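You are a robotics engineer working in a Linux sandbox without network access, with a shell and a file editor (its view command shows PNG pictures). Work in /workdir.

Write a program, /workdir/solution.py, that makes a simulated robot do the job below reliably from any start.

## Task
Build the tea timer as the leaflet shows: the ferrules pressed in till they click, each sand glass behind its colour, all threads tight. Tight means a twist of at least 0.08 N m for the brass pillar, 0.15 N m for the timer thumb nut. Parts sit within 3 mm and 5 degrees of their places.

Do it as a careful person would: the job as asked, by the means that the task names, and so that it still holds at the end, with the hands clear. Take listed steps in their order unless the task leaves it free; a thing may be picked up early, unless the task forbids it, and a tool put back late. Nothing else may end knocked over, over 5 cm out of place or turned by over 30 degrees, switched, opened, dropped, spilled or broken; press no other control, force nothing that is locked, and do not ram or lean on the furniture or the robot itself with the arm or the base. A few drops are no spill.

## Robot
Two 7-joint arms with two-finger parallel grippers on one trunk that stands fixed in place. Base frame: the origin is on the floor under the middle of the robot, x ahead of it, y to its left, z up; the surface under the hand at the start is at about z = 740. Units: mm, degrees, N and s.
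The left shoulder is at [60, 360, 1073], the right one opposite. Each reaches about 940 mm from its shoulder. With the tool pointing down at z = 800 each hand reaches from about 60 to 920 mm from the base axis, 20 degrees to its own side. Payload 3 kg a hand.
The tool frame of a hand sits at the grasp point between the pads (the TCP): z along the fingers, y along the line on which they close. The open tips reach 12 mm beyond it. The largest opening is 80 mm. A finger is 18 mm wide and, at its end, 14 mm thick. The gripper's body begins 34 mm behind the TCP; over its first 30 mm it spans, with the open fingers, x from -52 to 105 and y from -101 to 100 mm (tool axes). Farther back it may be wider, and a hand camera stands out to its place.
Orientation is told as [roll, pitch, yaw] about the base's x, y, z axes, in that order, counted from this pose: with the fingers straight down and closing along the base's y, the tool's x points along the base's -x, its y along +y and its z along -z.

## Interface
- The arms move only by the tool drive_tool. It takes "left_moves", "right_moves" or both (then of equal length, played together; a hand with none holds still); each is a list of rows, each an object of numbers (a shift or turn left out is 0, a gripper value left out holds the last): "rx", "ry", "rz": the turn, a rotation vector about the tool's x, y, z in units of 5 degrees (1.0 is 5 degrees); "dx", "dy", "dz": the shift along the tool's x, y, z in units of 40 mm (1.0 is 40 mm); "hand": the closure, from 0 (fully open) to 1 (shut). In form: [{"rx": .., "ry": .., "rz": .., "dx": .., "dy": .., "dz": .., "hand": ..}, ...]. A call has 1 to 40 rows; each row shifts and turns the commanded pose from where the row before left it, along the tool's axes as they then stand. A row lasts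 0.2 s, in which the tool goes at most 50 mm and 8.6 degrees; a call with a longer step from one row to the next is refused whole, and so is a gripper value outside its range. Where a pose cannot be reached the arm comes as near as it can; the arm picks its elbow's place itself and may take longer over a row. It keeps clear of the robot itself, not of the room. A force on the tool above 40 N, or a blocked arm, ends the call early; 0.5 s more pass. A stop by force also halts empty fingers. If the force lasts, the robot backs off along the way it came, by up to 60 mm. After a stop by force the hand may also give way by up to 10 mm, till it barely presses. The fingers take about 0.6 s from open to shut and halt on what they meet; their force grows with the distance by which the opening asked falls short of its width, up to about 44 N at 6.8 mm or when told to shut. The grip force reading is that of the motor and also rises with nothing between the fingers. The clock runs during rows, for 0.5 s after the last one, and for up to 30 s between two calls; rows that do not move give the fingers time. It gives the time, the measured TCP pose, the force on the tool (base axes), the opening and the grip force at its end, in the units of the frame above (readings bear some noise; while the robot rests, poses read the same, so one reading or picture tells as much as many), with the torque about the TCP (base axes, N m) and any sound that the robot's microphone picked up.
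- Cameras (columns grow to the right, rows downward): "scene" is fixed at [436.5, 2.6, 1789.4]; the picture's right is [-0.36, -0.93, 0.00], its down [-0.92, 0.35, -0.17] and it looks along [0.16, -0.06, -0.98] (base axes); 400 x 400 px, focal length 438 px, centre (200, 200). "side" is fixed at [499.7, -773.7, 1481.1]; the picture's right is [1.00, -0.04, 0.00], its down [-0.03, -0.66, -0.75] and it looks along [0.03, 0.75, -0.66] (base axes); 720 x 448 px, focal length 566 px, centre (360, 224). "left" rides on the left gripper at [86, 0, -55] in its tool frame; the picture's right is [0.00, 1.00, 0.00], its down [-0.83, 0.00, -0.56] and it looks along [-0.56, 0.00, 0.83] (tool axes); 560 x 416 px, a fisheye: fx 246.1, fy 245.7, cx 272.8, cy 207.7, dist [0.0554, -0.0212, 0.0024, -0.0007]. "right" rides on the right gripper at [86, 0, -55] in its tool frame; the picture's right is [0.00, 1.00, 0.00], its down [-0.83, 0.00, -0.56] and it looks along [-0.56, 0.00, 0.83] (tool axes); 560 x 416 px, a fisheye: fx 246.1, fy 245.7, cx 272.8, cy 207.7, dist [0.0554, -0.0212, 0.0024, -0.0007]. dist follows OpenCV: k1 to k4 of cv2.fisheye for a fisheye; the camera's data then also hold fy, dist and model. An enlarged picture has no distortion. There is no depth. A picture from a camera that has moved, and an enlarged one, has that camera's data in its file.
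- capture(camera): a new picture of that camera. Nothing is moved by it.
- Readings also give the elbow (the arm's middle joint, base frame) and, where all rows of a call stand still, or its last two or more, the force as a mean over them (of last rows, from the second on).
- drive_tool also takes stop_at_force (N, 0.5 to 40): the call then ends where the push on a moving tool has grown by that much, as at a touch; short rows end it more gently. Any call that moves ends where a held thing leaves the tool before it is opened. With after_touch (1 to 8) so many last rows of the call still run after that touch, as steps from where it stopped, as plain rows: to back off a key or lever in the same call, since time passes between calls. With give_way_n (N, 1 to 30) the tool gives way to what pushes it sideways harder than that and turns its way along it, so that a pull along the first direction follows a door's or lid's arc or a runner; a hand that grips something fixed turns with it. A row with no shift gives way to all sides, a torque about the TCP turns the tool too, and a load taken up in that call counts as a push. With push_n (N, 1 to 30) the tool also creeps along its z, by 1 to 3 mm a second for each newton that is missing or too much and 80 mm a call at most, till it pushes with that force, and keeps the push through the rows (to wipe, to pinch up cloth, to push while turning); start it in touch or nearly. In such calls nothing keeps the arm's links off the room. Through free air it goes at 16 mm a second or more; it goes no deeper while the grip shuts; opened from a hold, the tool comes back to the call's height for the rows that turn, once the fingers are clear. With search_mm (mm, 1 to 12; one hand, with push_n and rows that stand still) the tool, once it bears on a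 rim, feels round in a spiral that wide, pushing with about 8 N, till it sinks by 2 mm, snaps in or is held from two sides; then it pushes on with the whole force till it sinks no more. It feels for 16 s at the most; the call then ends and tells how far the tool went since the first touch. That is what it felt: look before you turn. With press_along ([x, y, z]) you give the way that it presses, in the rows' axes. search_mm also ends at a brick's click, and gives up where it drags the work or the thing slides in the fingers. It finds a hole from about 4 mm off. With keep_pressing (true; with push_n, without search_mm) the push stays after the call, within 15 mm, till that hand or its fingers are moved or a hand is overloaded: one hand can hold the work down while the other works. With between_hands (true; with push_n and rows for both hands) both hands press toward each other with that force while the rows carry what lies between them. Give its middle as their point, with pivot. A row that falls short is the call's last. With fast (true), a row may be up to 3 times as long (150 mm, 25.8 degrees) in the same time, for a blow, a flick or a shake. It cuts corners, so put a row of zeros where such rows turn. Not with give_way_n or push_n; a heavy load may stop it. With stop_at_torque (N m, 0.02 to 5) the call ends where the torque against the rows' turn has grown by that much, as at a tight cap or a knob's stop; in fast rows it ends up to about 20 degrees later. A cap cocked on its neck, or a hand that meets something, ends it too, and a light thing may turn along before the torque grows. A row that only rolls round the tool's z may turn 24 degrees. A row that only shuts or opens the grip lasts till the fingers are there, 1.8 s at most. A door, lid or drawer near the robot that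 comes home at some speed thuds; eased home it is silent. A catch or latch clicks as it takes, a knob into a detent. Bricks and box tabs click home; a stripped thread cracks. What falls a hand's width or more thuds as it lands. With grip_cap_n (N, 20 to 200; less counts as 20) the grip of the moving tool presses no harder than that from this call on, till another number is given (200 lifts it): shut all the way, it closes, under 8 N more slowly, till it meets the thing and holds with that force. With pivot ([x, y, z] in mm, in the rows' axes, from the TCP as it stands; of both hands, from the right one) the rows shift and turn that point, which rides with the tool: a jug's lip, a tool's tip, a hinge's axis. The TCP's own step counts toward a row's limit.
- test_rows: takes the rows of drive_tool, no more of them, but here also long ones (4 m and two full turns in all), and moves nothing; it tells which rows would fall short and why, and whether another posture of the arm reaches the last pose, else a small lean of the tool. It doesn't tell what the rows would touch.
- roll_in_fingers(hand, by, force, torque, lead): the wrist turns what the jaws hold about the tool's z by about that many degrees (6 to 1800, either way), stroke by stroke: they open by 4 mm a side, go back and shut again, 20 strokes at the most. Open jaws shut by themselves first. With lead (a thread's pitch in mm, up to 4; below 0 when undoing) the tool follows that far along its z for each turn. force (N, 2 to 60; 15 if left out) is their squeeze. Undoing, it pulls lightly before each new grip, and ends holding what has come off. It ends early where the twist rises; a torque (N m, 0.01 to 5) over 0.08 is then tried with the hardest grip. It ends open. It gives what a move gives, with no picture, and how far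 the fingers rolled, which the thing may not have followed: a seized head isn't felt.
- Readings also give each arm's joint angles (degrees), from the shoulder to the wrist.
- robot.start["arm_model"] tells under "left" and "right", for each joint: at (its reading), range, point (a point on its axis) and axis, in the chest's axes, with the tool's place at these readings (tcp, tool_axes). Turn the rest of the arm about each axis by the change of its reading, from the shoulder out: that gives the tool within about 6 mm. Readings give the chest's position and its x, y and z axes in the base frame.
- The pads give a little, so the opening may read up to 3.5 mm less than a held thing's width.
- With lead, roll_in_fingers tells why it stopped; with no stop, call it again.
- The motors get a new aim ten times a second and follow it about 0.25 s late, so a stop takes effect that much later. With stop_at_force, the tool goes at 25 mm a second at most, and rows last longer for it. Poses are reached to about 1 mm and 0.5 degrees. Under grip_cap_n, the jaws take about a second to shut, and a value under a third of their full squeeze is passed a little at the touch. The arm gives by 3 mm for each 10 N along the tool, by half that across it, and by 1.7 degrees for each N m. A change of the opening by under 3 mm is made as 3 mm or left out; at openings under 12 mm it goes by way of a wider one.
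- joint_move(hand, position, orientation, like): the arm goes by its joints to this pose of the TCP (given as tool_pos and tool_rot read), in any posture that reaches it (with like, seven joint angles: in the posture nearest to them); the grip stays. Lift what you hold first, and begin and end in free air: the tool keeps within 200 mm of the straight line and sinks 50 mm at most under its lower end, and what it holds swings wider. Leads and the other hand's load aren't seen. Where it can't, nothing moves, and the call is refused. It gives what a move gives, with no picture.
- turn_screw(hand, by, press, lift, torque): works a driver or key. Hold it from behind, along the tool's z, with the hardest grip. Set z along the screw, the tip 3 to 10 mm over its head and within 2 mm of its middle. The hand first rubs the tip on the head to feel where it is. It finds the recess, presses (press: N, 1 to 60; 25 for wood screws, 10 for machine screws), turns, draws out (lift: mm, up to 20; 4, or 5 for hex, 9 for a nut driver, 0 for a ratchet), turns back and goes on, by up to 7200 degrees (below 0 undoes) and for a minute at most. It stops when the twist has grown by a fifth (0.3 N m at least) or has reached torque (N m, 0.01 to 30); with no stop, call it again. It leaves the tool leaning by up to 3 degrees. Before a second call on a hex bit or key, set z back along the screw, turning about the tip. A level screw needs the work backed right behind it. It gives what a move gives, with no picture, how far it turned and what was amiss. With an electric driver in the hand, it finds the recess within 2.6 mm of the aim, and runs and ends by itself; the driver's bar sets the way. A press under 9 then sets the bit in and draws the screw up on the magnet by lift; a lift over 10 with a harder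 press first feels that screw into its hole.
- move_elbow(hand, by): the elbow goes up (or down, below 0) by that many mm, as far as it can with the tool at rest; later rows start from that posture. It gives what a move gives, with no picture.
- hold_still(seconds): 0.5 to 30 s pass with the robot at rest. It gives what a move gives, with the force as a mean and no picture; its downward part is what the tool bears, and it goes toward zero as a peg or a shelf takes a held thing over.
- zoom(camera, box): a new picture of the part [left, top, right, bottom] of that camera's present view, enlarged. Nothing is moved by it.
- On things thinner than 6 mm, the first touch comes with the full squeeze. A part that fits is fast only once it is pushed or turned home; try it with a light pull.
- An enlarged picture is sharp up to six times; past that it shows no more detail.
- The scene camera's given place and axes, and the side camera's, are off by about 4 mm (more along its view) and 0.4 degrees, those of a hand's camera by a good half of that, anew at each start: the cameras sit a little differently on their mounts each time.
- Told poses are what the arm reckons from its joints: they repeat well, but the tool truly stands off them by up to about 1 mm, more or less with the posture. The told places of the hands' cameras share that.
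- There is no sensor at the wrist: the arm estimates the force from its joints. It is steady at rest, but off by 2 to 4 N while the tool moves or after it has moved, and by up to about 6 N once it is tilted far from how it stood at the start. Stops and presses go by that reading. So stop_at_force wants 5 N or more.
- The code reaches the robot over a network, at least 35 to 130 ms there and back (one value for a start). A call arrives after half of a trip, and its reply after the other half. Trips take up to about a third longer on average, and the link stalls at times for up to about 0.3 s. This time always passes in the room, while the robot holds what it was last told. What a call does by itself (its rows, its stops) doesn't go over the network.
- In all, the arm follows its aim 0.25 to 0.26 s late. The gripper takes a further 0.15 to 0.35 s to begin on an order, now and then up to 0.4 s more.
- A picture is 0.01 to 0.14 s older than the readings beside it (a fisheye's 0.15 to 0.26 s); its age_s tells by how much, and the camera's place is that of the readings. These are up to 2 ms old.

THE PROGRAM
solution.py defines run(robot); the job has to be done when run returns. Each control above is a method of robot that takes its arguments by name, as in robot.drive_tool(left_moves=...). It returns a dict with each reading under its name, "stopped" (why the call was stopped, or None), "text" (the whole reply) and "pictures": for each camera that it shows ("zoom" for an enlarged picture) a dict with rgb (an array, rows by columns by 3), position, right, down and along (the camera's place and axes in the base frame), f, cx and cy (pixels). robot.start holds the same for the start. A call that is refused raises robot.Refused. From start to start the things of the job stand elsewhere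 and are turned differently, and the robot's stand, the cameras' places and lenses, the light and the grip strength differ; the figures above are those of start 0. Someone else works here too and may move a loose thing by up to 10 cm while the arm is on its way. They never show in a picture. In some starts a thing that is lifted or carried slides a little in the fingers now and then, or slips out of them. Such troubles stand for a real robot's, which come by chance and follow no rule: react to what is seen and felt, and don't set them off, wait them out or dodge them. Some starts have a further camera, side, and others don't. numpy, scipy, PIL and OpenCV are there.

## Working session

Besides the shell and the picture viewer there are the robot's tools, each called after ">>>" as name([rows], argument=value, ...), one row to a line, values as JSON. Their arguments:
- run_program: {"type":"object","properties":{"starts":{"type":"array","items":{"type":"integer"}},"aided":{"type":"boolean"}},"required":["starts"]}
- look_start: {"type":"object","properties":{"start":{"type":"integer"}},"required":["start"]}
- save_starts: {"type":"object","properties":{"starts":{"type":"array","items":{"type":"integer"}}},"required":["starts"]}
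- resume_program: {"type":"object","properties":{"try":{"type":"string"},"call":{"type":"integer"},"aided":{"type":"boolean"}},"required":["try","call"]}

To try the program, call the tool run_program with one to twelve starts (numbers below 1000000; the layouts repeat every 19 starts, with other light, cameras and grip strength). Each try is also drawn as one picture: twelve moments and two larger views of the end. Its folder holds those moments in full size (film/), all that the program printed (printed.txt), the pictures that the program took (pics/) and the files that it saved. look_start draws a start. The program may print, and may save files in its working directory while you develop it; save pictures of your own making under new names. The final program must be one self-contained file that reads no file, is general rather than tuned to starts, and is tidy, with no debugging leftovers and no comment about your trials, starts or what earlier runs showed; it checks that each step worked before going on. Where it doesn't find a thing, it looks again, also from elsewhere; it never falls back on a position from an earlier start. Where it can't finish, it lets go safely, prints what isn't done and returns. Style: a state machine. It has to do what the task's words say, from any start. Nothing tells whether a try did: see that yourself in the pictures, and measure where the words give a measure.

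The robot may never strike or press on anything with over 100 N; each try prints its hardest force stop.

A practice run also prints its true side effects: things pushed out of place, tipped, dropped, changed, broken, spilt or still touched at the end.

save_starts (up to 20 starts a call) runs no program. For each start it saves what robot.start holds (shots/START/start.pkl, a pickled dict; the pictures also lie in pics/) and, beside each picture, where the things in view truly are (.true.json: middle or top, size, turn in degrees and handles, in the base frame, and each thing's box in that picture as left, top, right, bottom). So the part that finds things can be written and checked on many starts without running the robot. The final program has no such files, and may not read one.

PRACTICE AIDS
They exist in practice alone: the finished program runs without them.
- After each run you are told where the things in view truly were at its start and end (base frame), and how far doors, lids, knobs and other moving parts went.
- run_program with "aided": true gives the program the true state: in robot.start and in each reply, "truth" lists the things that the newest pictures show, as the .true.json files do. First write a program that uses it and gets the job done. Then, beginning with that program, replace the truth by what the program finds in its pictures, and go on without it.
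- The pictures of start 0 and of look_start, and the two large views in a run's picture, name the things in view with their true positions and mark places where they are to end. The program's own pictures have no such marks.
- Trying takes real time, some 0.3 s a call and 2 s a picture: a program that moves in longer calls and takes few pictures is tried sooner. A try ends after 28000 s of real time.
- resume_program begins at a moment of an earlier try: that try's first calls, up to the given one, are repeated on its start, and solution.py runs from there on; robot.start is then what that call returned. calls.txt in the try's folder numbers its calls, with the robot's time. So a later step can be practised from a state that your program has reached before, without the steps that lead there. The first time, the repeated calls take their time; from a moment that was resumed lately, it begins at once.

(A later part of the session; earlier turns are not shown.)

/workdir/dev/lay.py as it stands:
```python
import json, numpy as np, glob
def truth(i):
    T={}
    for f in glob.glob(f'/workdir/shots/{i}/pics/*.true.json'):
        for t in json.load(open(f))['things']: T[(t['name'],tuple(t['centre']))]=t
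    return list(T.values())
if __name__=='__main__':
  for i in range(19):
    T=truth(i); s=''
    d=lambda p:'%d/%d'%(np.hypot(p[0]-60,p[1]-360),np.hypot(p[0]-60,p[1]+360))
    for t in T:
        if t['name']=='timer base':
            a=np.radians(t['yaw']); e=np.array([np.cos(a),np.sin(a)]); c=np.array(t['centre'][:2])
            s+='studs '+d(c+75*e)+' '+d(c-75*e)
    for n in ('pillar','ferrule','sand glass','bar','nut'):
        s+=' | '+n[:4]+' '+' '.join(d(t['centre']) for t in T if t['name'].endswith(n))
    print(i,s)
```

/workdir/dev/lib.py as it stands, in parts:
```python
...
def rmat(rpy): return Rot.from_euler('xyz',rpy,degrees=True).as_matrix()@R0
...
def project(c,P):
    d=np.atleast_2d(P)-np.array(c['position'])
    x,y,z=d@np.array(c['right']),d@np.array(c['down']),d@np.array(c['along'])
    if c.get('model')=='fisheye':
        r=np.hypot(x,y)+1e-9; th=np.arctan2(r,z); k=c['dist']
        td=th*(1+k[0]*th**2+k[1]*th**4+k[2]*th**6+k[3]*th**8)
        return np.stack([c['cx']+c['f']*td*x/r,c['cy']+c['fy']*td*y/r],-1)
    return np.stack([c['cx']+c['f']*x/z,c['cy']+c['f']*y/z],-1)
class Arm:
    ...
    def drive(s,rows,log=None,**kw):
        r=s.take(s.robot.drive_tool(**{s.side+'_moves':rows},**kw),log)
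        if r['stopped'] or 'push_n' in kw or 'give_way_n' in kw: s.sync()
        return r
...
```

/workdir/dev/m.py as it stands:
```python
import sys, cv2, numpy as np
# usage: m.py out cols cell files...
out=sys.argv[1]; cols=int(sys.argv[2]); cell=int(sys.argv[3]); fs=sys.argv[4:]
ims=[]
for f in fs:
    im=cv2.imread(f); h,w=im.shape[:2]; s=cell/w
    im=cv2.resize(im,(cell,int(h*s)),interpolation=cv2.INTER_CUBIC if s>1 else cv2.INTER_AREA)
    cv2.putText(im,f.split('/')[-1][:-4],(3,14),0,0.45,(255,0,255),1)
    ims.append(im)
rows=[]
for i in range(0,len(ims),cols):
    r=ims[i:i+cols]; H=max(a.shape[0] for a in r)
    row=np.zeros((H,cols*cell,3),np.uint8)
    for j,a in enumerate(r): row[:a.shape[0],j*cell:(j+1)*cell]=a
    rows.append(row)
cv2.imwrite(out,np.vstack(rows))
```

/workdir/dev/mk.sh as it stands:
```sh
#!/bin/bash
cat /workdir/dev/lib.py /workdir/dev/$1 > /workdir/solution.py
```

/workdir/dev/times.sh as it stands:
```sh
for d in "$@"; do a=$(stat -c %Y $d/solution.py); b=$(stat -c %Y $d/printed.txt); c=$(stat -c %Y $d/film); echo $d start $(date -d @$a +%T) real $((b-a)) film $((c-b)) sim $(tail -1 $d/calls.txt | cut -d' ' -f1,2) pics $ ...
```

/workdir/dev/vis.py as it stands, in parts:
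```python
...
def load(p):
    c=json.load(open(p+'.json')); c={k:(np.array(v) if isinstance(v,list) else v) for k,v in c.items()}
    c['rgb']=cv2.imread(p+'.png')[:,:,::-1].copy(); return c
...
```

>>> resume_program(try="007_start15", call=146, aided=true)

```text
start 15: the program ran to its end; ended at 539 s after 93 calls; force stops 0; side effects: none; picture: runs/009_start15/film.png
truly, at the start (base frame, mm): timer base middle [503.0, -6.0, 756.0], turned 3.0 degrees; green sand glass middle [718.0, 250.0, 791.0], turned -70.0 degrees; yellow sand glass middle [736.0, 198.0, 791.0], turned -70.0 degrees; red sand glass middle [699.0, 301.0, 791.0], turned -70.0 degrees; walnut bar middle [619.0, -300.0, 747.0], turned -92.0 degrees; brass pillar middle [715.0, -241.0, 804.0], turned -66.0 degrees; timer thumb nut middle [506.0, -168.0, 748.0], turned 86.0 degrees; brass pillar middle [748.0, -314.0, 804.0], turned -66.0 degrees; timer thumb nut middle [539.0, -87.0, 748.0], turned 37.0 degrees; brass ferrule middle [551.0, 133.0, 749.0], turned 118.0 degrees; brass ferrule middle [640.0, 101.0, 749.0], turned -85.0 degrees; brass ferrule middle [475.0, 273.0, 749.0], turned -94.0 degrees; glass holder middle [718.0, 250.0, 752.0], turned -70.0 degrees; pillar board middle [731.0, -277.0, 750.0], turned -66.0 degrees; leaflet middle [926.0, 37.0, 873.0], turned -84.0 degrees
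truly, at the end (base frame, mm): timer base middle [503.0, -7.0, 756.0], turned 4.0 degrees; green sand glass middle [465.0, -4.0, 804.0], turned -73.0 degrees; yellow sand glass middle [737.0, 198.0, 791.0], turned -77.0 degrees; red sand glass middle [539.0, 1.0, 804.0], turned -71.0 degrees; walnut bar middle [503.0, -2.0, 852.0], turned -176.0 degrees; brass pillar middle [580.0, 4.0, 816.0], turned -56.0 degrees; timer thumb nut middle [580.0, 4.0, 872.0], turned 135.0 degrees; brass pillar middle [425.0, -7.0, 816.0], turned -59.0 degrees; timer thumb nut middle [539.0, -87.0, 748.0], turned 37.0 degrees; brass ferrule middle [502.0, -1.0, 764.0], turned 161.0 degrees; brass ferrule middle [539.0, 1.0, 764.0], turned 123.0 degrees; brass ferrule middle [465.0, -4.0, 764.0], turned -81.0 degrees; glass holder middle [718.0, 250.0, 752.0], turned -70.0 degrees; leaflet middle [926.0, 37.0, 873.0], turned -84.0 degrees; pillar board middle [731.0, -277.0, 750.0], turned -66.0 degrees
 827.4] o[0.  0.  4.1] F[ 1.7  1.4 -0.1] Tz 0.33 gap 19.8 gf 20.4  
463.4 l touch: p[539.4   0.9 840.4] o[-0.   0.5  3.7] F[1.4 0.1 1. ] Tz 0.25 gap 19.8 gf 20.7 row's line, as far along as the tool got 
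464.6 l open: p[539.4   0.9 840.4] o[-0.   0.5  3.7] F[1.5 0.1 0.7] Tz 0.23 gap 35.8 gf 0.1  
477.7 r grip: p[ 618.8 -300.5  753.5] o[ 0.   0.1 87.9] F[-2.  -0.3 -0.2] Tz 0.13 gap 35.8 gf 33.9  
   T walnut bar [504.0, -2.0, 884.0] -176.0 0 [877.0, 892.0] {}
489.5 r touch: p[501.7  -1.3 881.5] o[-0.1  0.1  4.1] F[-2.9 -0.7  0.1] Tz 0.12 gap 35.8 gf 33.9 row's line, as far along as the tool got 
   T walnut bar [503.0, -1.0, 876.0] -176.0 0 [868.0, 883.0] {}
   T walnut bar [502.0, -1.0, 852.0] -176.0 0 [844.0, 859.0] {}
   T green sand glass [465.0, -4.0, 804.0] -73.0 0 [759.0, 849.0] {}
   T yellow sand glass [737.0, 198.0, 791.0] -77.0 0 [746.0, 836.0] {}
   T red sand glass [539.0, 1.0, 804.0] -71.0 0 [759.0, 849.0] {}
498.0 r grip: p[ 505.4 -168.4  756.1] o[ 0.1  0.1 -0. ] F[-0.1 -0.1  0.1] Tz 0.13 gap 21.2 gf 34.2  
   T timer thumb nut [581.0, 4.0, 886.0] 176.0 0 [877.0, 894.0] {}
   T timer thumb nut [539.0, -87.0, 748.0] 37.0 0 [740.0, 757.0] {}
507.2 r touch: p[579.4   4.3 881.3] o[-0.   0.1 89.8] F[-2.4 -2.2  0.7] Tz -0.06 gap 21.2 gf 34.5 row's line, as far along as the tool got 
   T timer thumb nut [580.0, 4.0, 873.0] 176.0 0 [865.0, 882.0] {}
   T timer thumb nut [539.0, -87.0, 748.0] 37.0 0 [740.0, 757.0] {}
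510.7 r unwind: p[579.9   4.1 880.8] o[   0.3   -0.1 -159.5] F[-1.6 -0.3  0.7] Tz -0.08 gap 32.2 gf 0.0  
511.9 r grip: p[579.8   4.4 881.1] o[   0.3   -0.1 -160.1] F[-1.5 -0.6 -0.9] Tz -0.08 gap 21.1 gf 34.1  
513.1 r turn: p[579.8   4.  880.9] o[  0.2  -0.1 151.4] F[ 0.8 -2.6  1.1] Tz -0.05 gap 21.1 gf 33.9 e commanded pose is now the measured one 
   T timer thumb nut [580.0, 4.0, 873.0] 134.0 0 [865.0, 882.0] {}
   T timer thumb nut [539.0, -87.0, 748.0] 37.0 0 [740.0, 757.0] {}
514.2 r open: p[579.8   4.  880.9] o[  0.2  -0.1 151.4] F[ 0.5 -2.   0.7] Tz -0.08 gap 32.0 gf 0.0  
537.5 r roll: p[579.3   4.5 879.9] o[ -0.    0.4 -28.6] F[-1.1 -1.  -1.4] Tz 0.07 gap 33.0 gf 0.1  ['fingers rolled: 360.0', 'strokes: 3']
   T timer thumb nut [580.0, 4.0, 872.0] 135.0 0 [864.0, 881.0] {}
   T timer thumb nut [539.0, -87.0, 748.0] 37.0 0 [740.0, 757.0] {}
   T brass pillar [580.0, 4.0, 816.0] -56.0 0 [762.0, 870.0] {}
   T brass pillar [425.0, -7.0, 816.0] -59.0 0 [762.0, 870.0] {}
   T timer base [503.0, -7.0, 756.0] 4.0 0 [740.0, 772.0] {}
```

```bash
cd /workdir; bash dev/times.sh runs/009*; head -8 runs/009_start15/printed.txt | cut -c1-170;  python3 dev/m.py view/a.png 4 390 runs/009_start15/pics/*zoom.png
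```

```text
runs/009_start15 start 02:48:16 real 379 film 29 sim 239 538.7 pics 21
413.9 l grip: p[734.9 197.5 827.6] o[-0.1  0.3  4. ] F[1.  1.3 0.3] Tz 0.02 gap 19.8 gf 20.7  
425.9 l touch: p[501.7  -2.  830.1] o[ 0.4 -0.2  4. ] F[0.1 1.6 1.9] Tz 0.28 gap 0.0 gf 0.1  
427.1 l open: p[501.8  -2.1 830.2] o[ 0.4 -0.2  4. ] F[0.2 1.4 2. ] Tz 0.29 gap 36.0 gf 0.0  
433.9 l grip: p[717.9 250.  830. ] o[ 0.3 -0.3  4.1] F[1.1 1.4 0. ] Tz 0.22 gap 19.2 gf 20.4  
444.1 l touch: p[465.3  -4.3 846. ] o[0.  0.  4.1] F[1.5 0.8 3.3] Tz 0.03 gap 19.2 gf 19.9 row's line, as far along as the tool got 
445.1 l open: p[465.3  -4.3 845.9] o[0.  0.  4.1] F[1.6 0.5 2.1] Tz 0.04 gap 36.1 gf 0.0  
451.9 l grip: p[699.4 300.2 827.4] o[0.  0.  4.1] F[ 1.7  1.4 -0.1] Tz 0.33 gap 19.8 gf 20.4  
463.4 l touch: p[539.4   0.9 840.4] o[-0.   0.5  3.7] F[1.4 0.1 1. ] Tz 0.25 gap 19.8 gf 20.7 row's line, as far along as the tool got 
```

View /workdir/view/a.png

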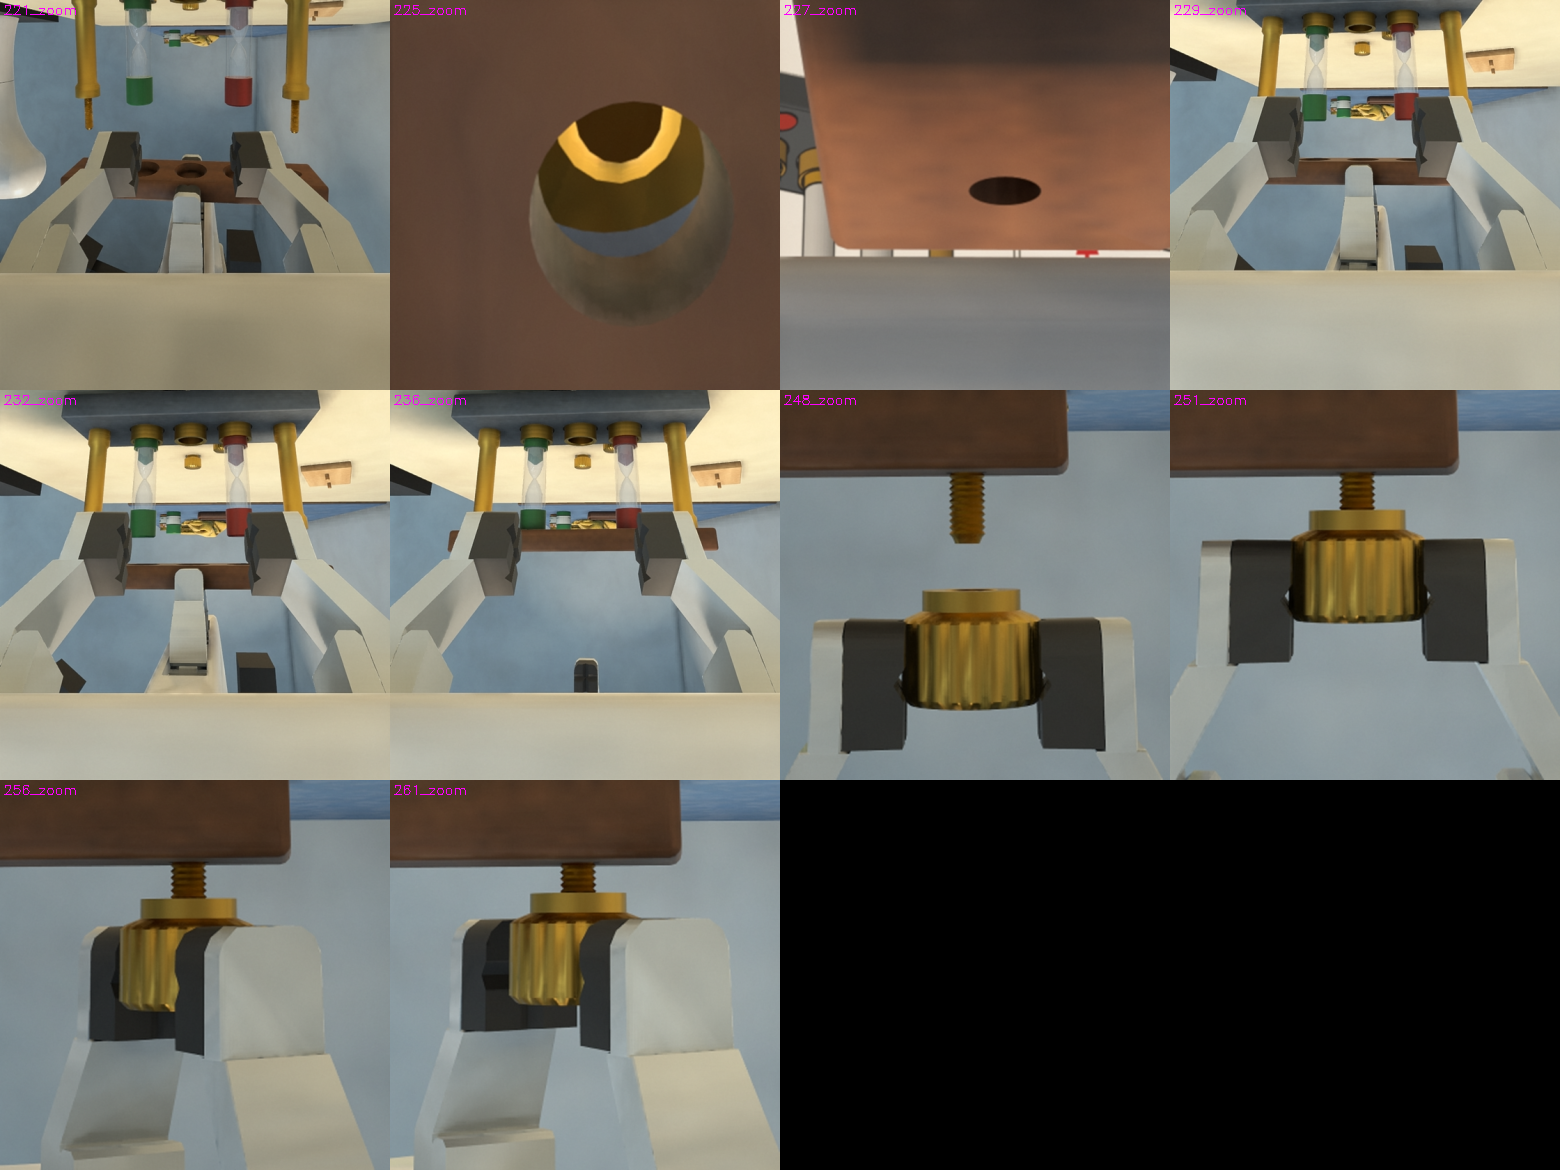

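```bash
cd /workdir; cat runs/009_start15/pics/227_zoom.json; echo; cat runs/009_start15/pics/226_right.json; echo; cat > dev/e5.py <<'E'
def run(robot):
    import json
    rng=np.random.default_rng(int(abs(robot.start['left_tool_pos'][0])*10))
    A={'left':Arm(robot,'left'),'right':Arm(robot,'right')}
    SH={'left':np.array([60,360]),'right':np.array([60,-360])}
    Z=lambda p,z: np.array([p[0],p[1],z],float)
    out=[]; T={}
    def note(r):
        for t in r.get('truth',[]): T[(t['name'],tuple(t['centre']))]=t
    note(robot.start)
    def keep(tag,r,a,info=None):
        note(r); pic=list(r['pictures'].values())[0]
        out.append(dict(tag=tag,side=a.side if a else None,p=a.p if a else None,R=a.R if a else None,gap=a.gap if a else None,pic=pic,info=info))
    def zoom(a,P,half):
        c=dict(robot.start['pictures'][a.side]); p0=np.array(robot.start[a.side+'_tool_pos']); Q=a.R@rmat(robot.start[a.side+'_tool_rot']).T
        c['position']=a.p+Q@(c['position']-p0)
        for k in('right','down','along'): c[k]=Q@c[k]
        u=project(c,P)[0]; h=max(46,half/np.linalg.norm(P-c['position'])*246)
        u=np.clip(u,h,[560-h,416-h])
        return robot.zoom(camera=a.side,box=[u[0]-h,u[1]-h,u[0]+h,u[1]+h])
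    def go(a,p,yaw):
        a.go(p,yaw); a.drive([{}])
    for s,sg in (('left',1),('right',-1)): A[s].go([380,520*sg,1030],0)
    keep('scene',robot.capture(camera='scene'),None)
    for s,sg in (('left',1),('right',-1)):
        a=A[s]
        for p in ([450,250*sg,1010],[680,300*sg,1010],[600,40*sg,1010]):
            go(a,p,0); keep('survey',robot.capture(camera=s),a)
        b=[t for t in T.values() if t['name']=='timer base'][0]; an=np.radians(b['yaw']); n=np.array([-np.sin(an),np.cos(an)])
        c=np.array(b['centre'][:2])-25*n; d=c-SH[s]; az=np.degrees(np.arctan2(d[1],d[0]))
        if np.linalg.norm(d)<780:
            for z,q in ((880,100),(880,10),(880,-80),(880,-170),(970,-170),(970,10)):
                go(a,Z(c,z),az+q*sg); keep('calib',zoom(a,Z(c,762),62),a)
        a.go(Z(a.p,950)); a.go(a.p,0)
        for t in list(T.values()):
            k=t['name'].split()[-1]
            if k not in('pillar','ferrule','glass','bar','nut'): continue
            d={q:np.linalg.norm(np.array(t['centre'][:2])-SH[q]) for q in SH}
            if min(d,key=d.get)!=s: continue
            c=np.array(t['centre'][:2])+rng.normal(0,3,2); v=c-SH[s]; c=SH[s]+v*min(1,780/np.linalg.norm(v))
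            top=t['foot_top_z'][1]
            z={'pillar':885,'glass':875,'bar':880}.get(k,845)
            yaw=rng.uniform(-40,40)
            a.go(Z(a.p,max(a.p[2],900))); a.go(Z(c,900),yaw,hand=.5 if k!='bar' else .2); go(a,Z(c,z),yaw)
            keep(k,zoom(a,np.array(t['centre'],float),{'pillar':50,'glass':45,'bar':115}.get(k,25)),a,t)
        a.go(Z(a.p,950)); a.go([380,520*sg,1030],0,hand=0)
    pickle.dump(dict(pics=out,truth=list(T.values()),start=robot.start),open('data.pkl','wb'))
E
dev/mk.sh e5.py
```

```text
{"position": [416.2, -7.9, 944.9], "right": [-0.0708, 0.9974, -0.002], "down": [0.8245, 0.0597, 0.5627], "along": [0.5613, 0.0382, -0.8267], "f": 2050.0, "cx": 273.6, "cy": -1299.2, "age_s": 0.177}
{"position": [416.2, -7.9, 944.9], "right": [-0.0708, 0.9974, -0.0021], "down": [0.8245, 0.0597, 0.5627], "along": [0.5614, 0.0381, -0.8266], "f": 246.1, "cx": 272.8, "cy": 207.7, "fy": 245.7, "dist": [0.0554, -0.0212, 0.0024, -0.0007], "model": "fisheye", "age_s": 0.184}
```

>>> run_program(starts=[0,3,7,9], aided=true)

```text
start 0: the program ran to its end; ended at 130 s after 120 calls; force stops 0; side effects: none; picture: runs/010_start0/film.png
truly, at the start (base frame, mm): timer base middle [484.0, -165.0, 756.0], turned 138.0 degrees; green sand glass middle [711.0, 87.0, 791.0], turned -78.0 degrees; yellow sand glass middle [722.0, 33.0, 791.0], turned -78.0 degrees; red sand glass middle [699.0, 141.0, 791.0], turned -78.0 degrees; walnut bar middle [721.0, -163.0, 747.0], turned 33.0 degrees; brass pillar middle [755.0, -304.0, 804.0], turned -67.0 degrees; timer thumb nut middle [679.0, -58.0, 748.0], turned -147.0 degrees; brass pillar middle [786.0, -377.0, 804.0], turned -67.0 degrees; timer thumb nut middle [555.0, -41.0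, 748.0], turned -106.0 degrees; brass ferrule middle [609.0, 48.0, 749.0], turned -77.0 degrees; brass ferrule middle [484.0, 86.0, 749.0], turned 75.0 degrees; brass ferrule middle [479.0, 179.0, 749.0], turned -159.0 degrees; glass holder middle [711.0, 87.0, 752.0], turned -78.0 degrees; pillar board middle [770.0, -341.0, 750.0], turned -67.0 degrees
truly, at the end (base frame, mm): timer base middle [484.0, -165.0, 756.0], turned 138.0 degrees; green sand glass middle [711.0, 87.0, 791.0], turned -78.0 degrees; yellow sand glass middle [722.0, 33.0, 791.0], turned -78.0 degrees; red sand glass middle [699.0, 141.0, 791.0], turned -78.0 degrees; walnut bar middle [721.0, -163.0, 747.0], turned 33.0 degrees; brass pillar middle [755.0, -304.0, 804.0], turned -67.0 degrees; timer thumb nut middle [679.0, -58.0, 748.0], turned -147.0 degrees; brass pillar middle [786.0, -377.0, 804.0], turned -67.0 degrees; timer thumb nut middle [555.0, -41.0, 748.0], turned -106.0 degrees; brass ferrule middle [609.0, 48.0, 749.0], turned -77.0 degrees; brass ferrule middle [484.0, 86.0, 749.0], turned 75.0 degrees; brass ferrule middle [479.0, 179.0, 749.0], turned -159.0 degrees

start 3: the program ran to its end; ended at 124 s after 120 calls; force stops 0; side effects: none; picture: runs/010_start3/film.png
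truly, at the start (base frame, mm): timer base middle [575.0, -41.0, 756.0], turned -12.0 degrees; green sand glass middle [686.0, 163.0, 791.0], turned -77.0 degrees; yellow sand glass middle [698.0, 110.0, 791.0], turned -77.0 degrees; red sand glass middle [673.0, 217.0, 791.0], turned -77.0 degrees; walnut bar middle [388.0, -198.0, 747.0], turned -2.0 degrees; brass pillar middle [650.0, -167.0, 804.0], turned -83.0 degrees; timer thumb nut middle [754.0, -161.0, 748.0], turned 9.0 degrees; brass pillar middle [661.0, -246.0, 804.0], turned -83.0 degrees; timer thumb nut middle [641.0, -328.0, 748.0], turned -27.0 degrees; brass ferrule middle [598.0, 50.0, 749.0], turned -93.0 degrees; brass ferrule middle [544.0, 163.0, 749.0], turned -8.0 degrees; brass ferrule middle [581.0, 309.0, 749.0], turned -63.0 degrees; glass holder middle [686.0, 163.0, 752.0], turned -77.0 degrees; pillar board middle [655.0, -207.0, 750.0], turned -83.0 degrees
truly, at the end (base frame, mm): timer base middle [575.0, -41.0, 756.0], turned -12.0 degrees; green sand glass middle [686.0, 163.0, 791.0], turned -77.0 degrees; yellow sand glass middle [698.0, 110.0, 791.0], turned -77.0 degrees; red sand glass middle [673.0, 217.0, 791.0], turned -77.0 degrees; walnut bar middle [388.0, -198.0, 747.0], turned -2.0 degrees; brass pillar middle [650.0, -167.0, 804.0], turned -83.0 degrees; timer thumb nut middle [754.0, -161.0, 748.0], turned 9.0 degrees; brass pillar middle [661.0, -246.0, 804.0], turned -83.0 degrees; timer thumb nut middle [641.0, -328.0, 748.0], turned -27.0 degrees; brass ferrule middle [598.0, 50.0, 749.0], turned -93.0 degrees; brass ferrule middle [544.0, 163.0, 749.0], turned -8.0 degrees; brass ferrule middle [581.0, 309.0, 749.0], turned -63.0 degrees; caddy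 middle [450.0, -880.0, 775.0], turned 0.0 degrees

start 7: the program ran to its end; ended at 139 s after 120 calls; force stops 0; side effects: none; picture: runs/010_start7/film.png
truly, at the start (base frame, mm): timer base middle [630.0, 76.0, 756.0], turned -86.0 degrees; green sand glass middle [661.0, 369.0, 791.0], turned -104.0 degrees; yellow sand glass middle [648.0, 315.0, 791.0], turned -104.0 degrees; red sand glass middle [674.0, 422.0, 791.0], turned -104.0 degrees; walnut bar middle [433.0, -17.0, 747.0], turned -16.0 degrees; brass pillar middle [751.0, 18.0, 804.0], turned -102.0 degrees; timer thumb nut middle [641.0, 246.0, 748.0], turned -75.0 degrees; brass pillar middle [734.0, -61.0, 804.0], turned -102.0 degrees; timer thumb nut middle [489.0, 101.0, 748.0], turned -17.0 degrees; brass ferrule middle [478.0, 161.0, 749.0], turned -46.0 degrees; brass ferrule middle [521.0, 265.0, 749.0], turned 124.0 degrees; brass ferrule middle [468.0, 358.0, 749.0], turned -89.0 degrees; pillar board middle [742.0, -21.0, 750.0], turned -102.0 degrees; leaflet middle [919.0, 50.0, 873.0], turned -91.0 degrees; glass holder middle [661.0, 369.0, 752.0], turned -104.0 degrees
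truly, at the end (base frame, mm): timer base middle [630.0, 76.0, 756.0], turned -86.0 degrees; green sand glass middle [661.0, 369.0, 791.0], turned -104.0 degrees; yellow sand glass middle [648.0, 315.0, 791.0], turned -104.0 degrees; red sand glass middle [674.0, 422.0, 791.0], turned -104.0 degrees; walnut bar middle [433.0, -17.0, 747.0], turned -16.0 degrees; brass pillar middle [751.0, 18.0, 804.0], turned -102.0 degrees; timer thumb nut middle [641.0, 246.0, 748.0], turned -75.0 degrees; brass pillar middle [734.0, -61.0, 804.0], turned -102.0 degrees; timer thumb nut middle [489.0, 101.0, 748.0], turned -17.0 degrees; brass ferrule middle [478.0, 161.0, 749.0], turned -46.0 degrees; brass ferrule middle [521.0, 265.0, 749.0], turned 124.0 degrees; brass ferrule middle [468.0, 358.0, 749.0], turned -89.0 degrees; caddy middle [450.0, -780.0, 775.0], turned 0.0 degrees; glass holder middle [661.0, 369.0, 752.0], turned -104.0 degrees; honey middle [420.0, -865.0, 768.0], turned -20.0 degrees

start 9: the program ran to its end; ended at 131 s after 120 calls; force stops 0; side effects: none; picture: runs/010_start9/film.png
truly, at the start (base frame, mm): timer base middle [440.0, 95.0, 756.0], turned 90.0 degrees; green sand glass middle [713.0, 150.0, 791.0], turned -69.0 degrees; yellow sand glass middle [733.0, 98.0, 791.0], turned -69.0 degrees; red sand glass middle [694.0, 201.0, 791.0], turned -69.0 degrees; walnut bar middle [683.0, -285.0, 747.0], turned 90.0 degrees; brass pillar middle [784.0, -117.0, 804.0], turned -91.0 degrees; timer thumb nut middle [734.0, -42.0, 748.0], turned 11.0 degrees; brass pillar middle [784.0, -197.0, 804.0], turned -91.0 degrees; timer thumb nut middle [623.0, -49.0, 748.0], turned 17.0 degrees; brass ferrule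 middle [534.0, 20.0, 749.0], turned 18.0 degrees; brass ferrule middle [588.0, 107.0, 749.0], turned -58.0 degrees; brass ferrule middle [675.0, 291.0, 749.0], turned -123.0 degrees; glass holder middle [713.0, 150.0, 752.0], turned -69.0 degrees; pillar board middle [784.0, -157.0, 750.0], turned -91.0 degrees
truly, at the end (base frame, mm): timer base middle [440.0, 95.0, 756.0], turned 90.0 degrees; green sand glass middle [713.0, 150.0, 791.0], turned -69.0 degrees; yellow sand glass middle [733.0, 98.0, 791.0], turned -69.0 degrees; red sand glass middle [694.0, 201.0, 791.0], turned -69.0 degrees; walnut bar middle [683.0, -285.0, 747.0], turned 90.0 degrees; brass pillar middle [784.0, -117.0, 804.0], turned -91.0 degrees; timer thumb nut middle [734.0, -42.0, 748.0], turned 11.0 degrees; brass pillar middle [784.0, -197.0, 804.0], turned -91.0 degrees; timer thumb nut middle [623.0, -49.0, 748.0], turned 17.0 degrees; brass ferrule middle [534.0, 20.0, 749.0], turned 18.0 degrees; brass ferrule middle [588.0, 107.0, 749.0], turned -58.0 degrees; brass ferrule middle [675.0, 291.0, 749.0], turned -123.0 degrees
```

```bash
cd /workdir; bash dev/times.sh runs/01*; ls runs/010*
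```

```text
runs/010_start0 start 03:01:55 real 1 film 237 sim 120 129.5 pics 34
runs/010_start3 start 03:01:59 real 2 film 235 sim 120 124.1 pics 34
runs/010_start7 start 03:01:58 real 2 film 250 sim 120 138.7 pics 34
runs/010_start9 start 03:01:58 real 0 film 243 sim 120 130.9 pics 34
runs/010_start0:
calls.txt
data.pkl
film
film.png
pics
printed.txt
solution.py

runs/010_start3:
calls.txt
data.pkl
film
film.png
pics
printed.txt
solution.py

runs/010_start7:
calls.txt
data.pkl
film
film.png
pics
printed.txt
solution.py

runs/010_start9:
calls.txt
data.pkl
film
film.png
pics
printed.txt
solution.py
```

```bash
cd /workdir; cat > dev/t1.py <<'E'
import pickle,cv2,numpy as np
def mont(ims,cols,w):
    ims=[cv2.resize(i,(w,int(i.shape[0]*w/i.shape[1])),interpolation=cv2.INTER_AREA) for i in ims]
    h=max(i.shape[0] for i in ims); rows=(len(ims)+cols-1)//cols
    M=np.zeros((rows*h,cols*w,3),np.uint8)
    for i,im in enumerate(ims): M[i//cols*h:i//cols*h+im.shape[0],i%cols*w:i%cols*w+w]=im
    return M[:,:,::-1]
if __name__=='__main__':
  D=pickle.load(open('/workdir/runs/010_start7/data.pkl','rb'))
  cv2.imwrite('/workdir/view/a.png',mont([p['pic']['rgb'] for p in D['pics'] if p['tag']=='survey'],3,500))
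  ims=[]
  for s in (7,0):
    D=pickle.load(open(f'/workdir/runs/010_start{s}/data.pkl','rb'))
    ims+=[p['pic']['rgb'] for p in D['pics'] if p['tag']=='calib'][:5]+[p['pic']['rgb'] for p in D['pics'] if p['tag'] not in('survey','scene','calib')]
  cv2.imwrite('/workdir/view/b.png',mont(ims,8,195))
E
cd dev; python3 t1.py
```

```text
(no output)
```

View /workdir/view/a.png

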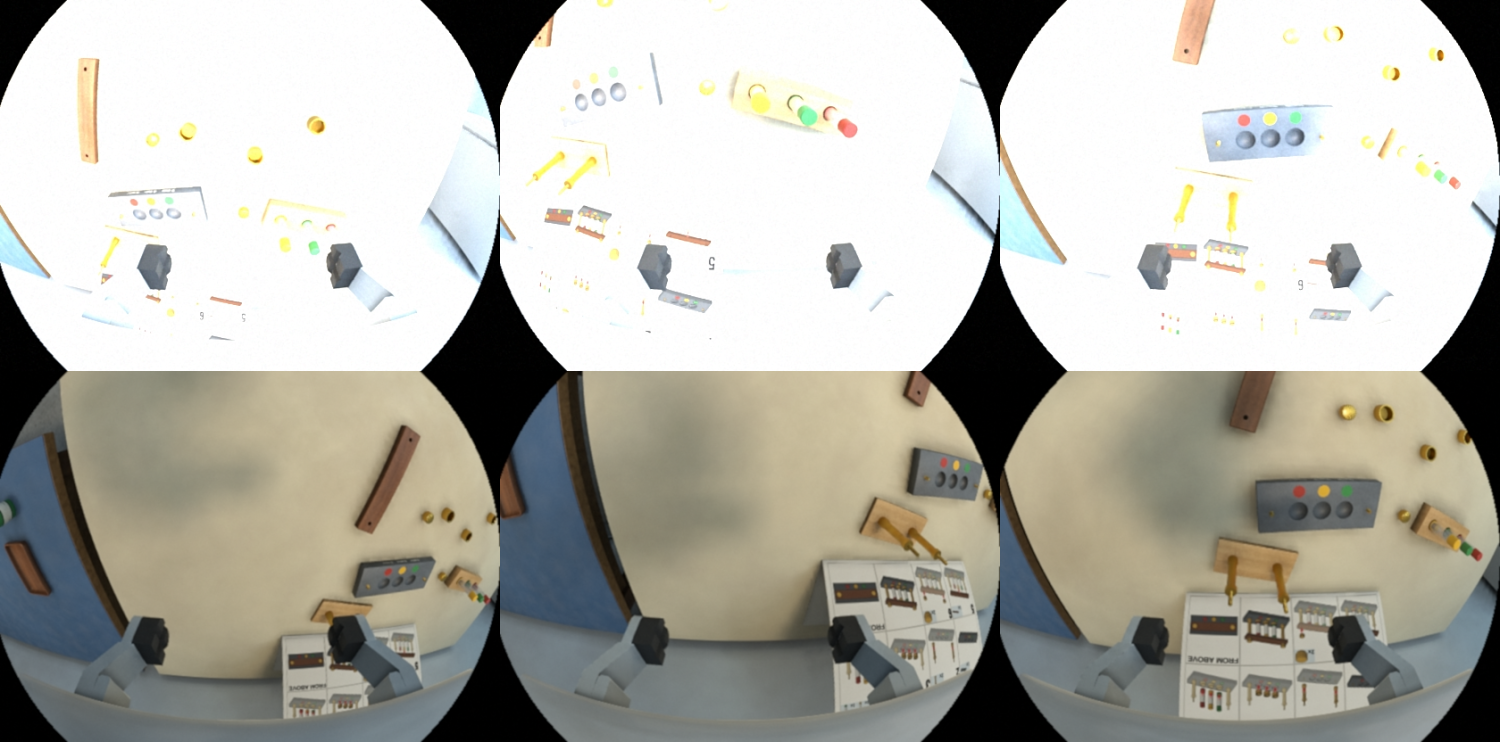

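View /workdir/view/b.png

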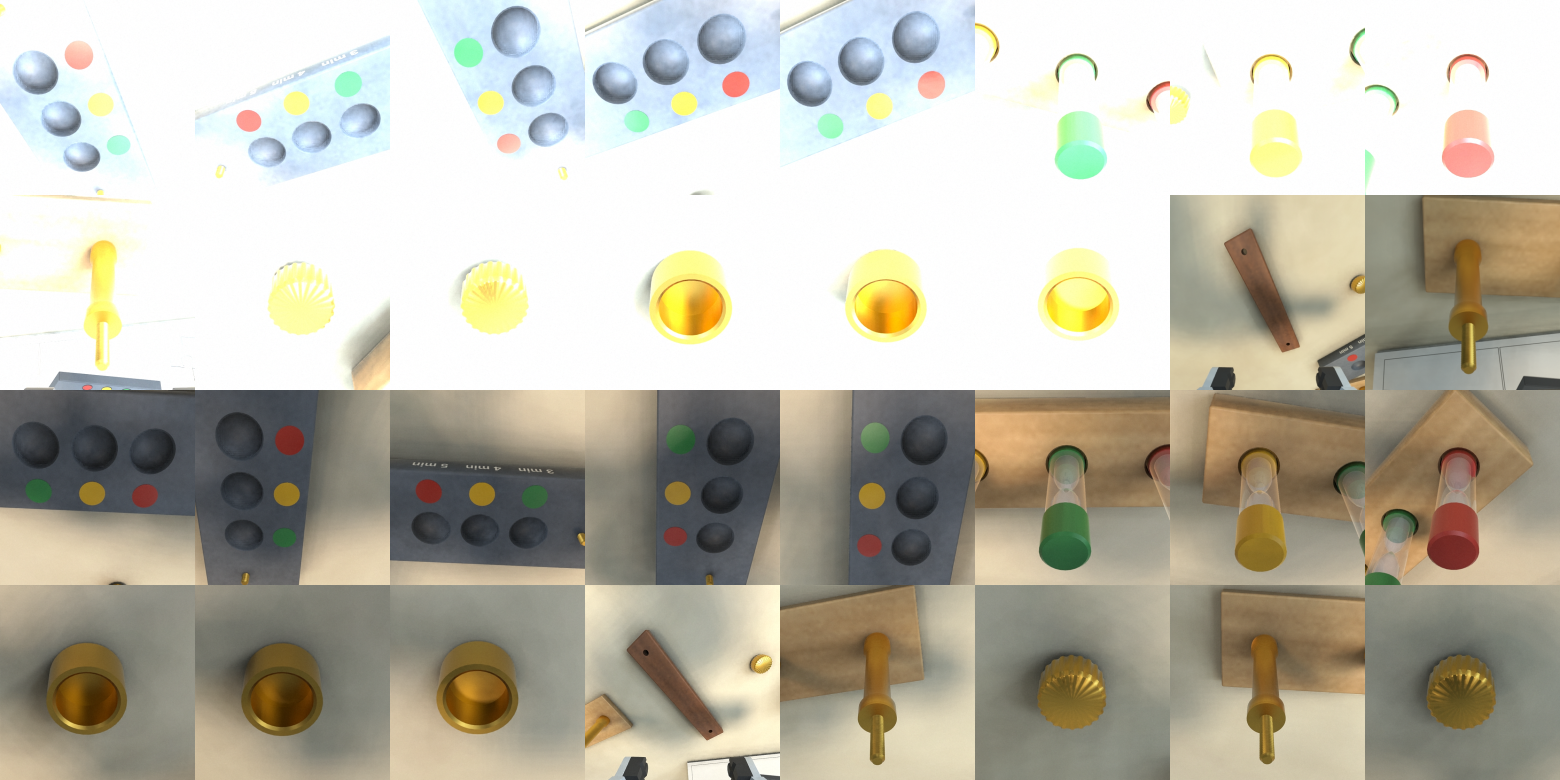

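>>> save_starts(starts=[19,20,21,22,23,24,25,26,27,28,29,30,31,32,33,34,35,36,37,45])

```text
shots/19: start.pkl, pics/000_scene.true.json, pics/000_right.true.json, pics/000_left.true.json, pics/000_side.true.json
shots/20: start.pkl, pics/000_scene.true.json, pics/000_right.true.json, pics/000_left.true.json, pics/000_side.true.json
shots/21: start.pkl, pics/000_scene.true.json, pics/000_right.true.json, pics/000_left.true.json, pics/000_side.true.json
shots/22: start.pkl, pics/000_scene.true.json, pics/000_right.true.json, pics/000_left.true.json, pics/000_side.true.json
shots/23: start.pkl, pics/000_scene.true.json, pics/000_right.true.json, pics/000_left.true.json, pics/000_side.true.json
shots/24: start.pkl, pics/000_scene.true.json, pics/000_right.true.json, pics/000_left.true.json, pics/000_side.true.json
shots/25: start.pkl, pics/000_scene.true.json, pics/000_right.true.json, pics/000_left.true.json, pics/000_side.true.json
shots/26: start.pkl, pics/000_scene.true.json, pics/000_right.true.json, pics/000_left.true.json, pics/000_side.true.json
shots/27: start.pkl, pics/000_scene.true.json, pics/000_right.true.json, pics/000_left.true.json, pics/000_side.true.json
shots/28: start.pkl, pics/000_scene.true.json, pics/000_right.true.json, pics/000_left.true.json, pics/000_side.true.json
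shots/29: start.pkl, pics/000_scene.true.json, pics/000_right.true.json, pics/000_left.true.json, pics/000_side.true.json
shots/30: start.pkl, pics/000_scene.true.json, pics/000_right.true.json, pics/000_left.true.json, pics/000_side.true.json
shots/31: start.pkl, pics/000_scene.true.json, pics/000_right.true.json, pics/000_left.true.json, pics/000_side.true.json
shots/32: start.pkl, pics/000_scene.true.json, pics/000_right.true.json, pics/000_left.true.json, pics/000_side.true.json
shots/33: start.pkl, pics/000_scene.true.json, pics/000_right.true.json, pics/000_left.true.json, pics/000_side.true.json
shots/34: start.pkl, pics/000_scene.true.json, pics/000_right.true.json, pics/000_left.true.json, pics/000_side.true.json
shots/35: start.pkl, pics/000_scene.true.json, pics/000_right.true.json, pics/000_left.true.json, pics/000_side.true.json
shots/36: start.pkl, pics/000_scene.true.json, pics/000_right.true.json, pics/000_left.true.json, pics/000_side.true.json
shots/37: start.pkl, pics/000_scene.true.json, pics/000_right.true.json, pics/000_left.true.json, pics/000_side.true.json
shots/45: start.pkl, pics/000_scene.true.json, pics/000_right.true.json, pics/000_left.true.json, pics/000_side.true.json
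```

```bash
cd /workdir/dev; cat > t2.py <<'E'
from t1 import *
import os
ids=sorted(int(d) for d in os.listdir('/workdir/shots'))
ims=[]
for i in ids:
    s=pickle.load(open(f'/workdir/shots/{i}/start.pkl','rb'))
    for c in('left','right'):
        im=s['pictures'][c]['rgb'].copy(); cv2.putText(im,f'{i}{c[0]}',(5,400),0,2,(255,0,255),4); ims.append(im)
cv2.imwrite('/workdir/view/a.png',mont(ims,10,156))
for s in (0,3,7,9):
    D=pickle.load(open(f'/workdir/runs/010_start{s}/data.pkl','rb'))
    for c in ('left','right'):
        print(s,c,np.median(D['start']['pictures'][c]['rgb'][50:250,150:400].reshape(-1,3),0),[np.median(p['pic']['rgb'][50:250,150:400].reshape(-1,3),0).astype(int).tolist() for p in D['pics'] if p['tag']=='survey' and p['side']==c])
E
python3 t2.py
```

```text
0 left [188. 176. 152.] [[183, 171, 147], [166, 158, 138], [160, 147, 126]]
0 right [165. 152. 130.] [[165, 157, 136], [160, 154, 134], [141, 133, 114]]
3 left [182. 171. 153.] [[188, 178, 158], [145, 138, 126], [124, 117, 107]]
3 right [158. 143. 122.] [[170, 151, 130], [161, 143, 122], [151, 134, 115]]
7 left [255. 255. 255.] [[255, 255, 255], [255, 255, 255], [255, 255, 255]]
7 right [138. 133. 114.] [[180, 170, 140], [168, 160, 134], [149, 142, 122]]
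9 left [184. 170. 151.] [[202, 185, 162], [190, 173, 157], [181, 157, 138]]
9 right [210. 189. 159.] [[221, 201, 169], [188, 169, 145], [186, 166, 142]]
```

View /workdir/view/a.png

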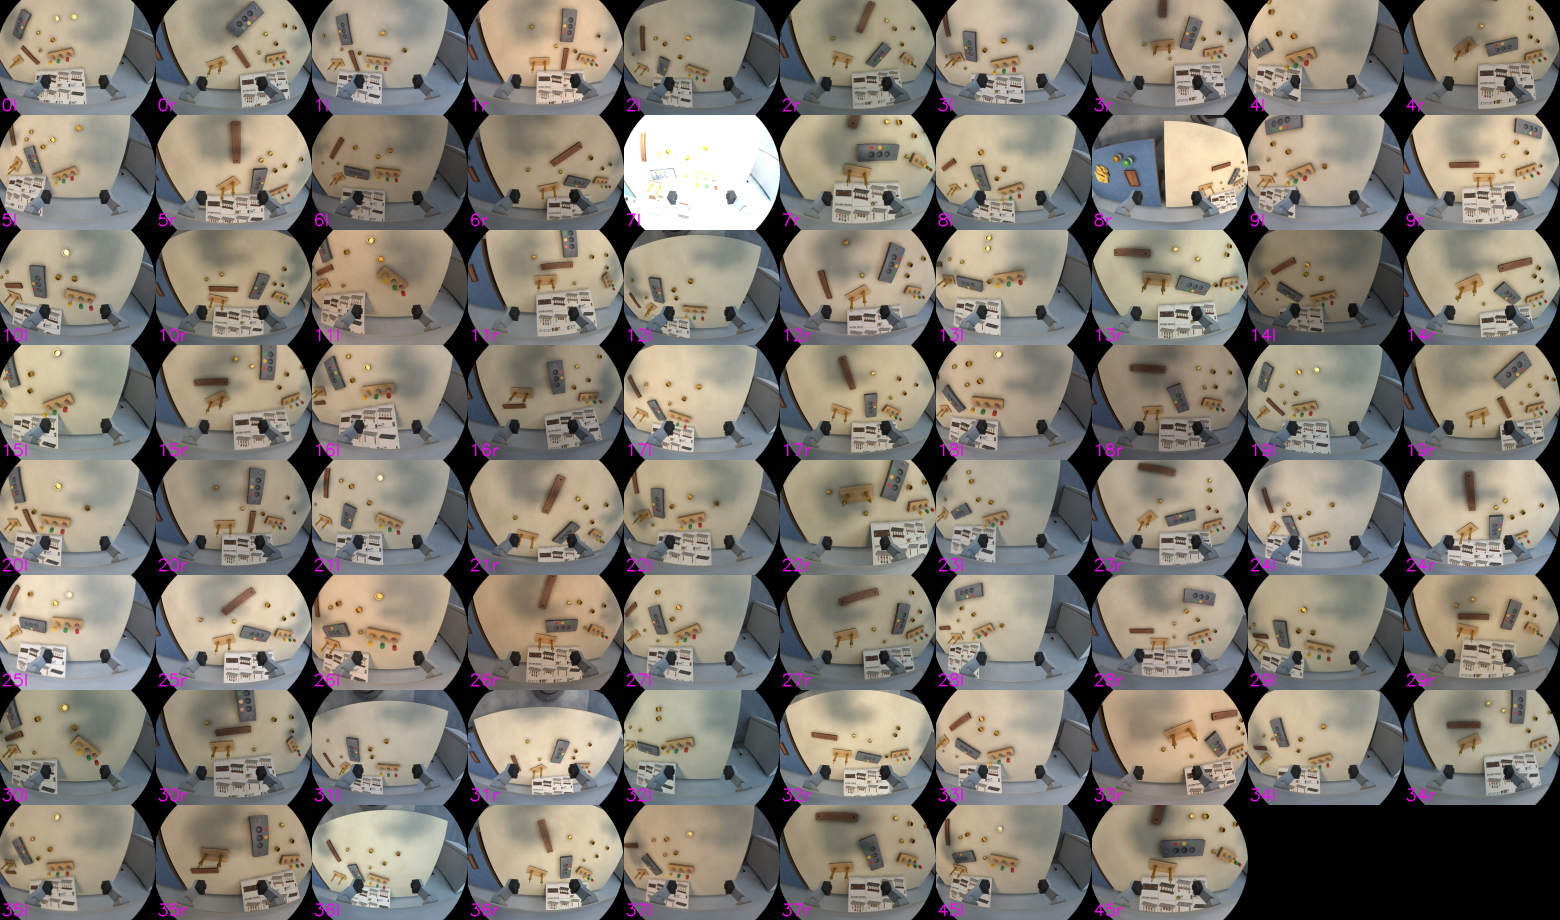

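```bash
cd /workdir/dev; cat > t2.py <<'E'
from lay import *
import os,pickle
ids=sorted(int(d) for d in os.listdir('/workdir/shots'))
for i in ids[19:]:
    T=truth(i); T0=truth(i%19)
    g=lambda T,n:[t for t in T if t['name']==n]
    b,b0=g(T,'timer base')[0],g(T0,'timer base')[0]
    dm=lambda t:min(np.hypot(t['centre'][0]-60,t['centre'][1]-s) for s in(360,-360))
    P=[t for t in T if t['name'].split()[-1] in('base','pillar','ferrule','glass','bar','nut')]
    s=pickle.load(open(f'/workdir/shots/{i}/start.pkl','rb'))
    print(i,b['centre'],b['yaw'],'was',b0['centre'],b0['yaw'],'far',[(t['name'].split()[-1],int(dm(t))) for t in P if dm(t)>775],'x',min(t['centre'][0] for t in P),'y',min(t['centre'][1] for t in P),max(t['centre'][1] for t in P),[(t['centre'][:2],t['yaw']) for t in g(T,'leaflet')],'side' in s['pictures'],len(P))
E
python3 t2.py
```

```text
19 [483.0, -165.0, 756.0] 138.0 was [484.0, -165.0, 756.0] 138.0 far [] x 479.0 y -378.0 179.0 [] True 12
20 [505.0, -101.0, 756.0] 0.0 was [505.0, -101.0, 756.0] 0.0 far [] x 505.0 y -314.0 276.0 [] True 12
21 [732.0, -83.0, 756.0] 149.0 was [732.0, -83.0, 756.0] 149.0 far [] x 484.0 y -384.0 247.0 [] True 12
22 [575.0, -41.0, 756.0] -12.0 was [575.0, -41.0, 756.0] -12.0 far [] x 388.0 y -328.0 309.0 [([905.0, 84.0], -88.0)] True 12
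23 [663.0, -157.0, 756.0] -73.0 was [663.0, -157.0, 756.0] -73.0 far [] x 368.0 y -420.0 171.0 [] True 12
24 [729.0, -53.0, 756.0] -176.0 was [729.0, -53.0, 756.0] -176.0 far [('glass', 800), ('glass', 834)] x 505.0 y -269.0 248.0 [] True 12
25 [723.0, -75.0, 756.0] 76.0 was [723.0, -75.0, 756.0] 76.0 far [] x 526.0 y -405.0 212.0 [] True 12
26 [630.0, 76.0, 756.0] -86.0 was [630.0, 76.0, 756.0] -86.0 far [] x 433.0 y -60.0 422.0 [] True 12
27 [654.0, 107.0, 756.0] 2.0 was [654.0, 107.0, 756.0] 2.0 far [('nut', 827)] x 482.0 y -257.0 341.0 [] True 12
28 [440.0, 95.0, 756.0] 90.0 was [440.0, 95.0, 756.0] 90.0 far [] x 440.0 y -285.0 291.0 [] True 12
29 [687.0, 25.0, 756.0] -10.0 was [687.0, 25.0, 756.0] -10.0 far [] x 543.0 y -308.0 303.0 [([991.0, -93.0], -96.0)] True 12
30 [454.0, -89.0, 756.0] 10.0 was [454.0, -89.0, 756.0] 10.0 far [] x 454.0 y -279.0 352.0 [([898.0, -60.0], -83.0)] True 12
31 [620.0, 44.0, 756.0] 169.0 was [620.0, 44.0, 756.0] 169.0 far [('pillar', 779), ('pillar', 802)] x 532.0 y -302.0 340.0 [] True 12
32 [689.0, 50.0, 756.0] 75.0 was [689.0, 50.0, 756.0] 75.0 far [] x 437.0 y -267.0 375.0 [] True 12
33 [694.0, -39.0, 756.0] 51.0 was [694.0, -39.0, 756.0] 51.0 far [] x 501.0 y -363.0 255.0 [] True 12
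34 [503.0, -6.0, 756.0] 3.0 was [503.0, -6.0, 756.0] 3.0 far [] x 475.0 y -314.0 301.0 [] True 12
35 [570.0, -87.0, 756.0] -168.0 was [570.0, -87.0, 756.0] -168.0 far [] x 374.0 y -389.0 223.0 [] True 12
36 [769.0, -50.0, 756.0] -172.0 was [770.0, -50.0, 756.0] -172.0 far [('glass', 792), ('glass', 787), ('glass', 802), ('pillar', 777)] x 548.0 y -295.0 275.0 [] True 12
37 [706.0, -190.0, 756.0] 24.0 was [706.0, -190.0, 756.0] 24.0 far [] x 497.0 y -407.0 135.0 [([978.0, -115.0], -91.0)] True 12
45 [630.0, 76.0, 756.0] -86.0 was [630.0, 76.0, 756.0] -86.0 far [] x 433.0 y -61.0 422.0 [([919.0, 50.0], -91.0)] True 12
```

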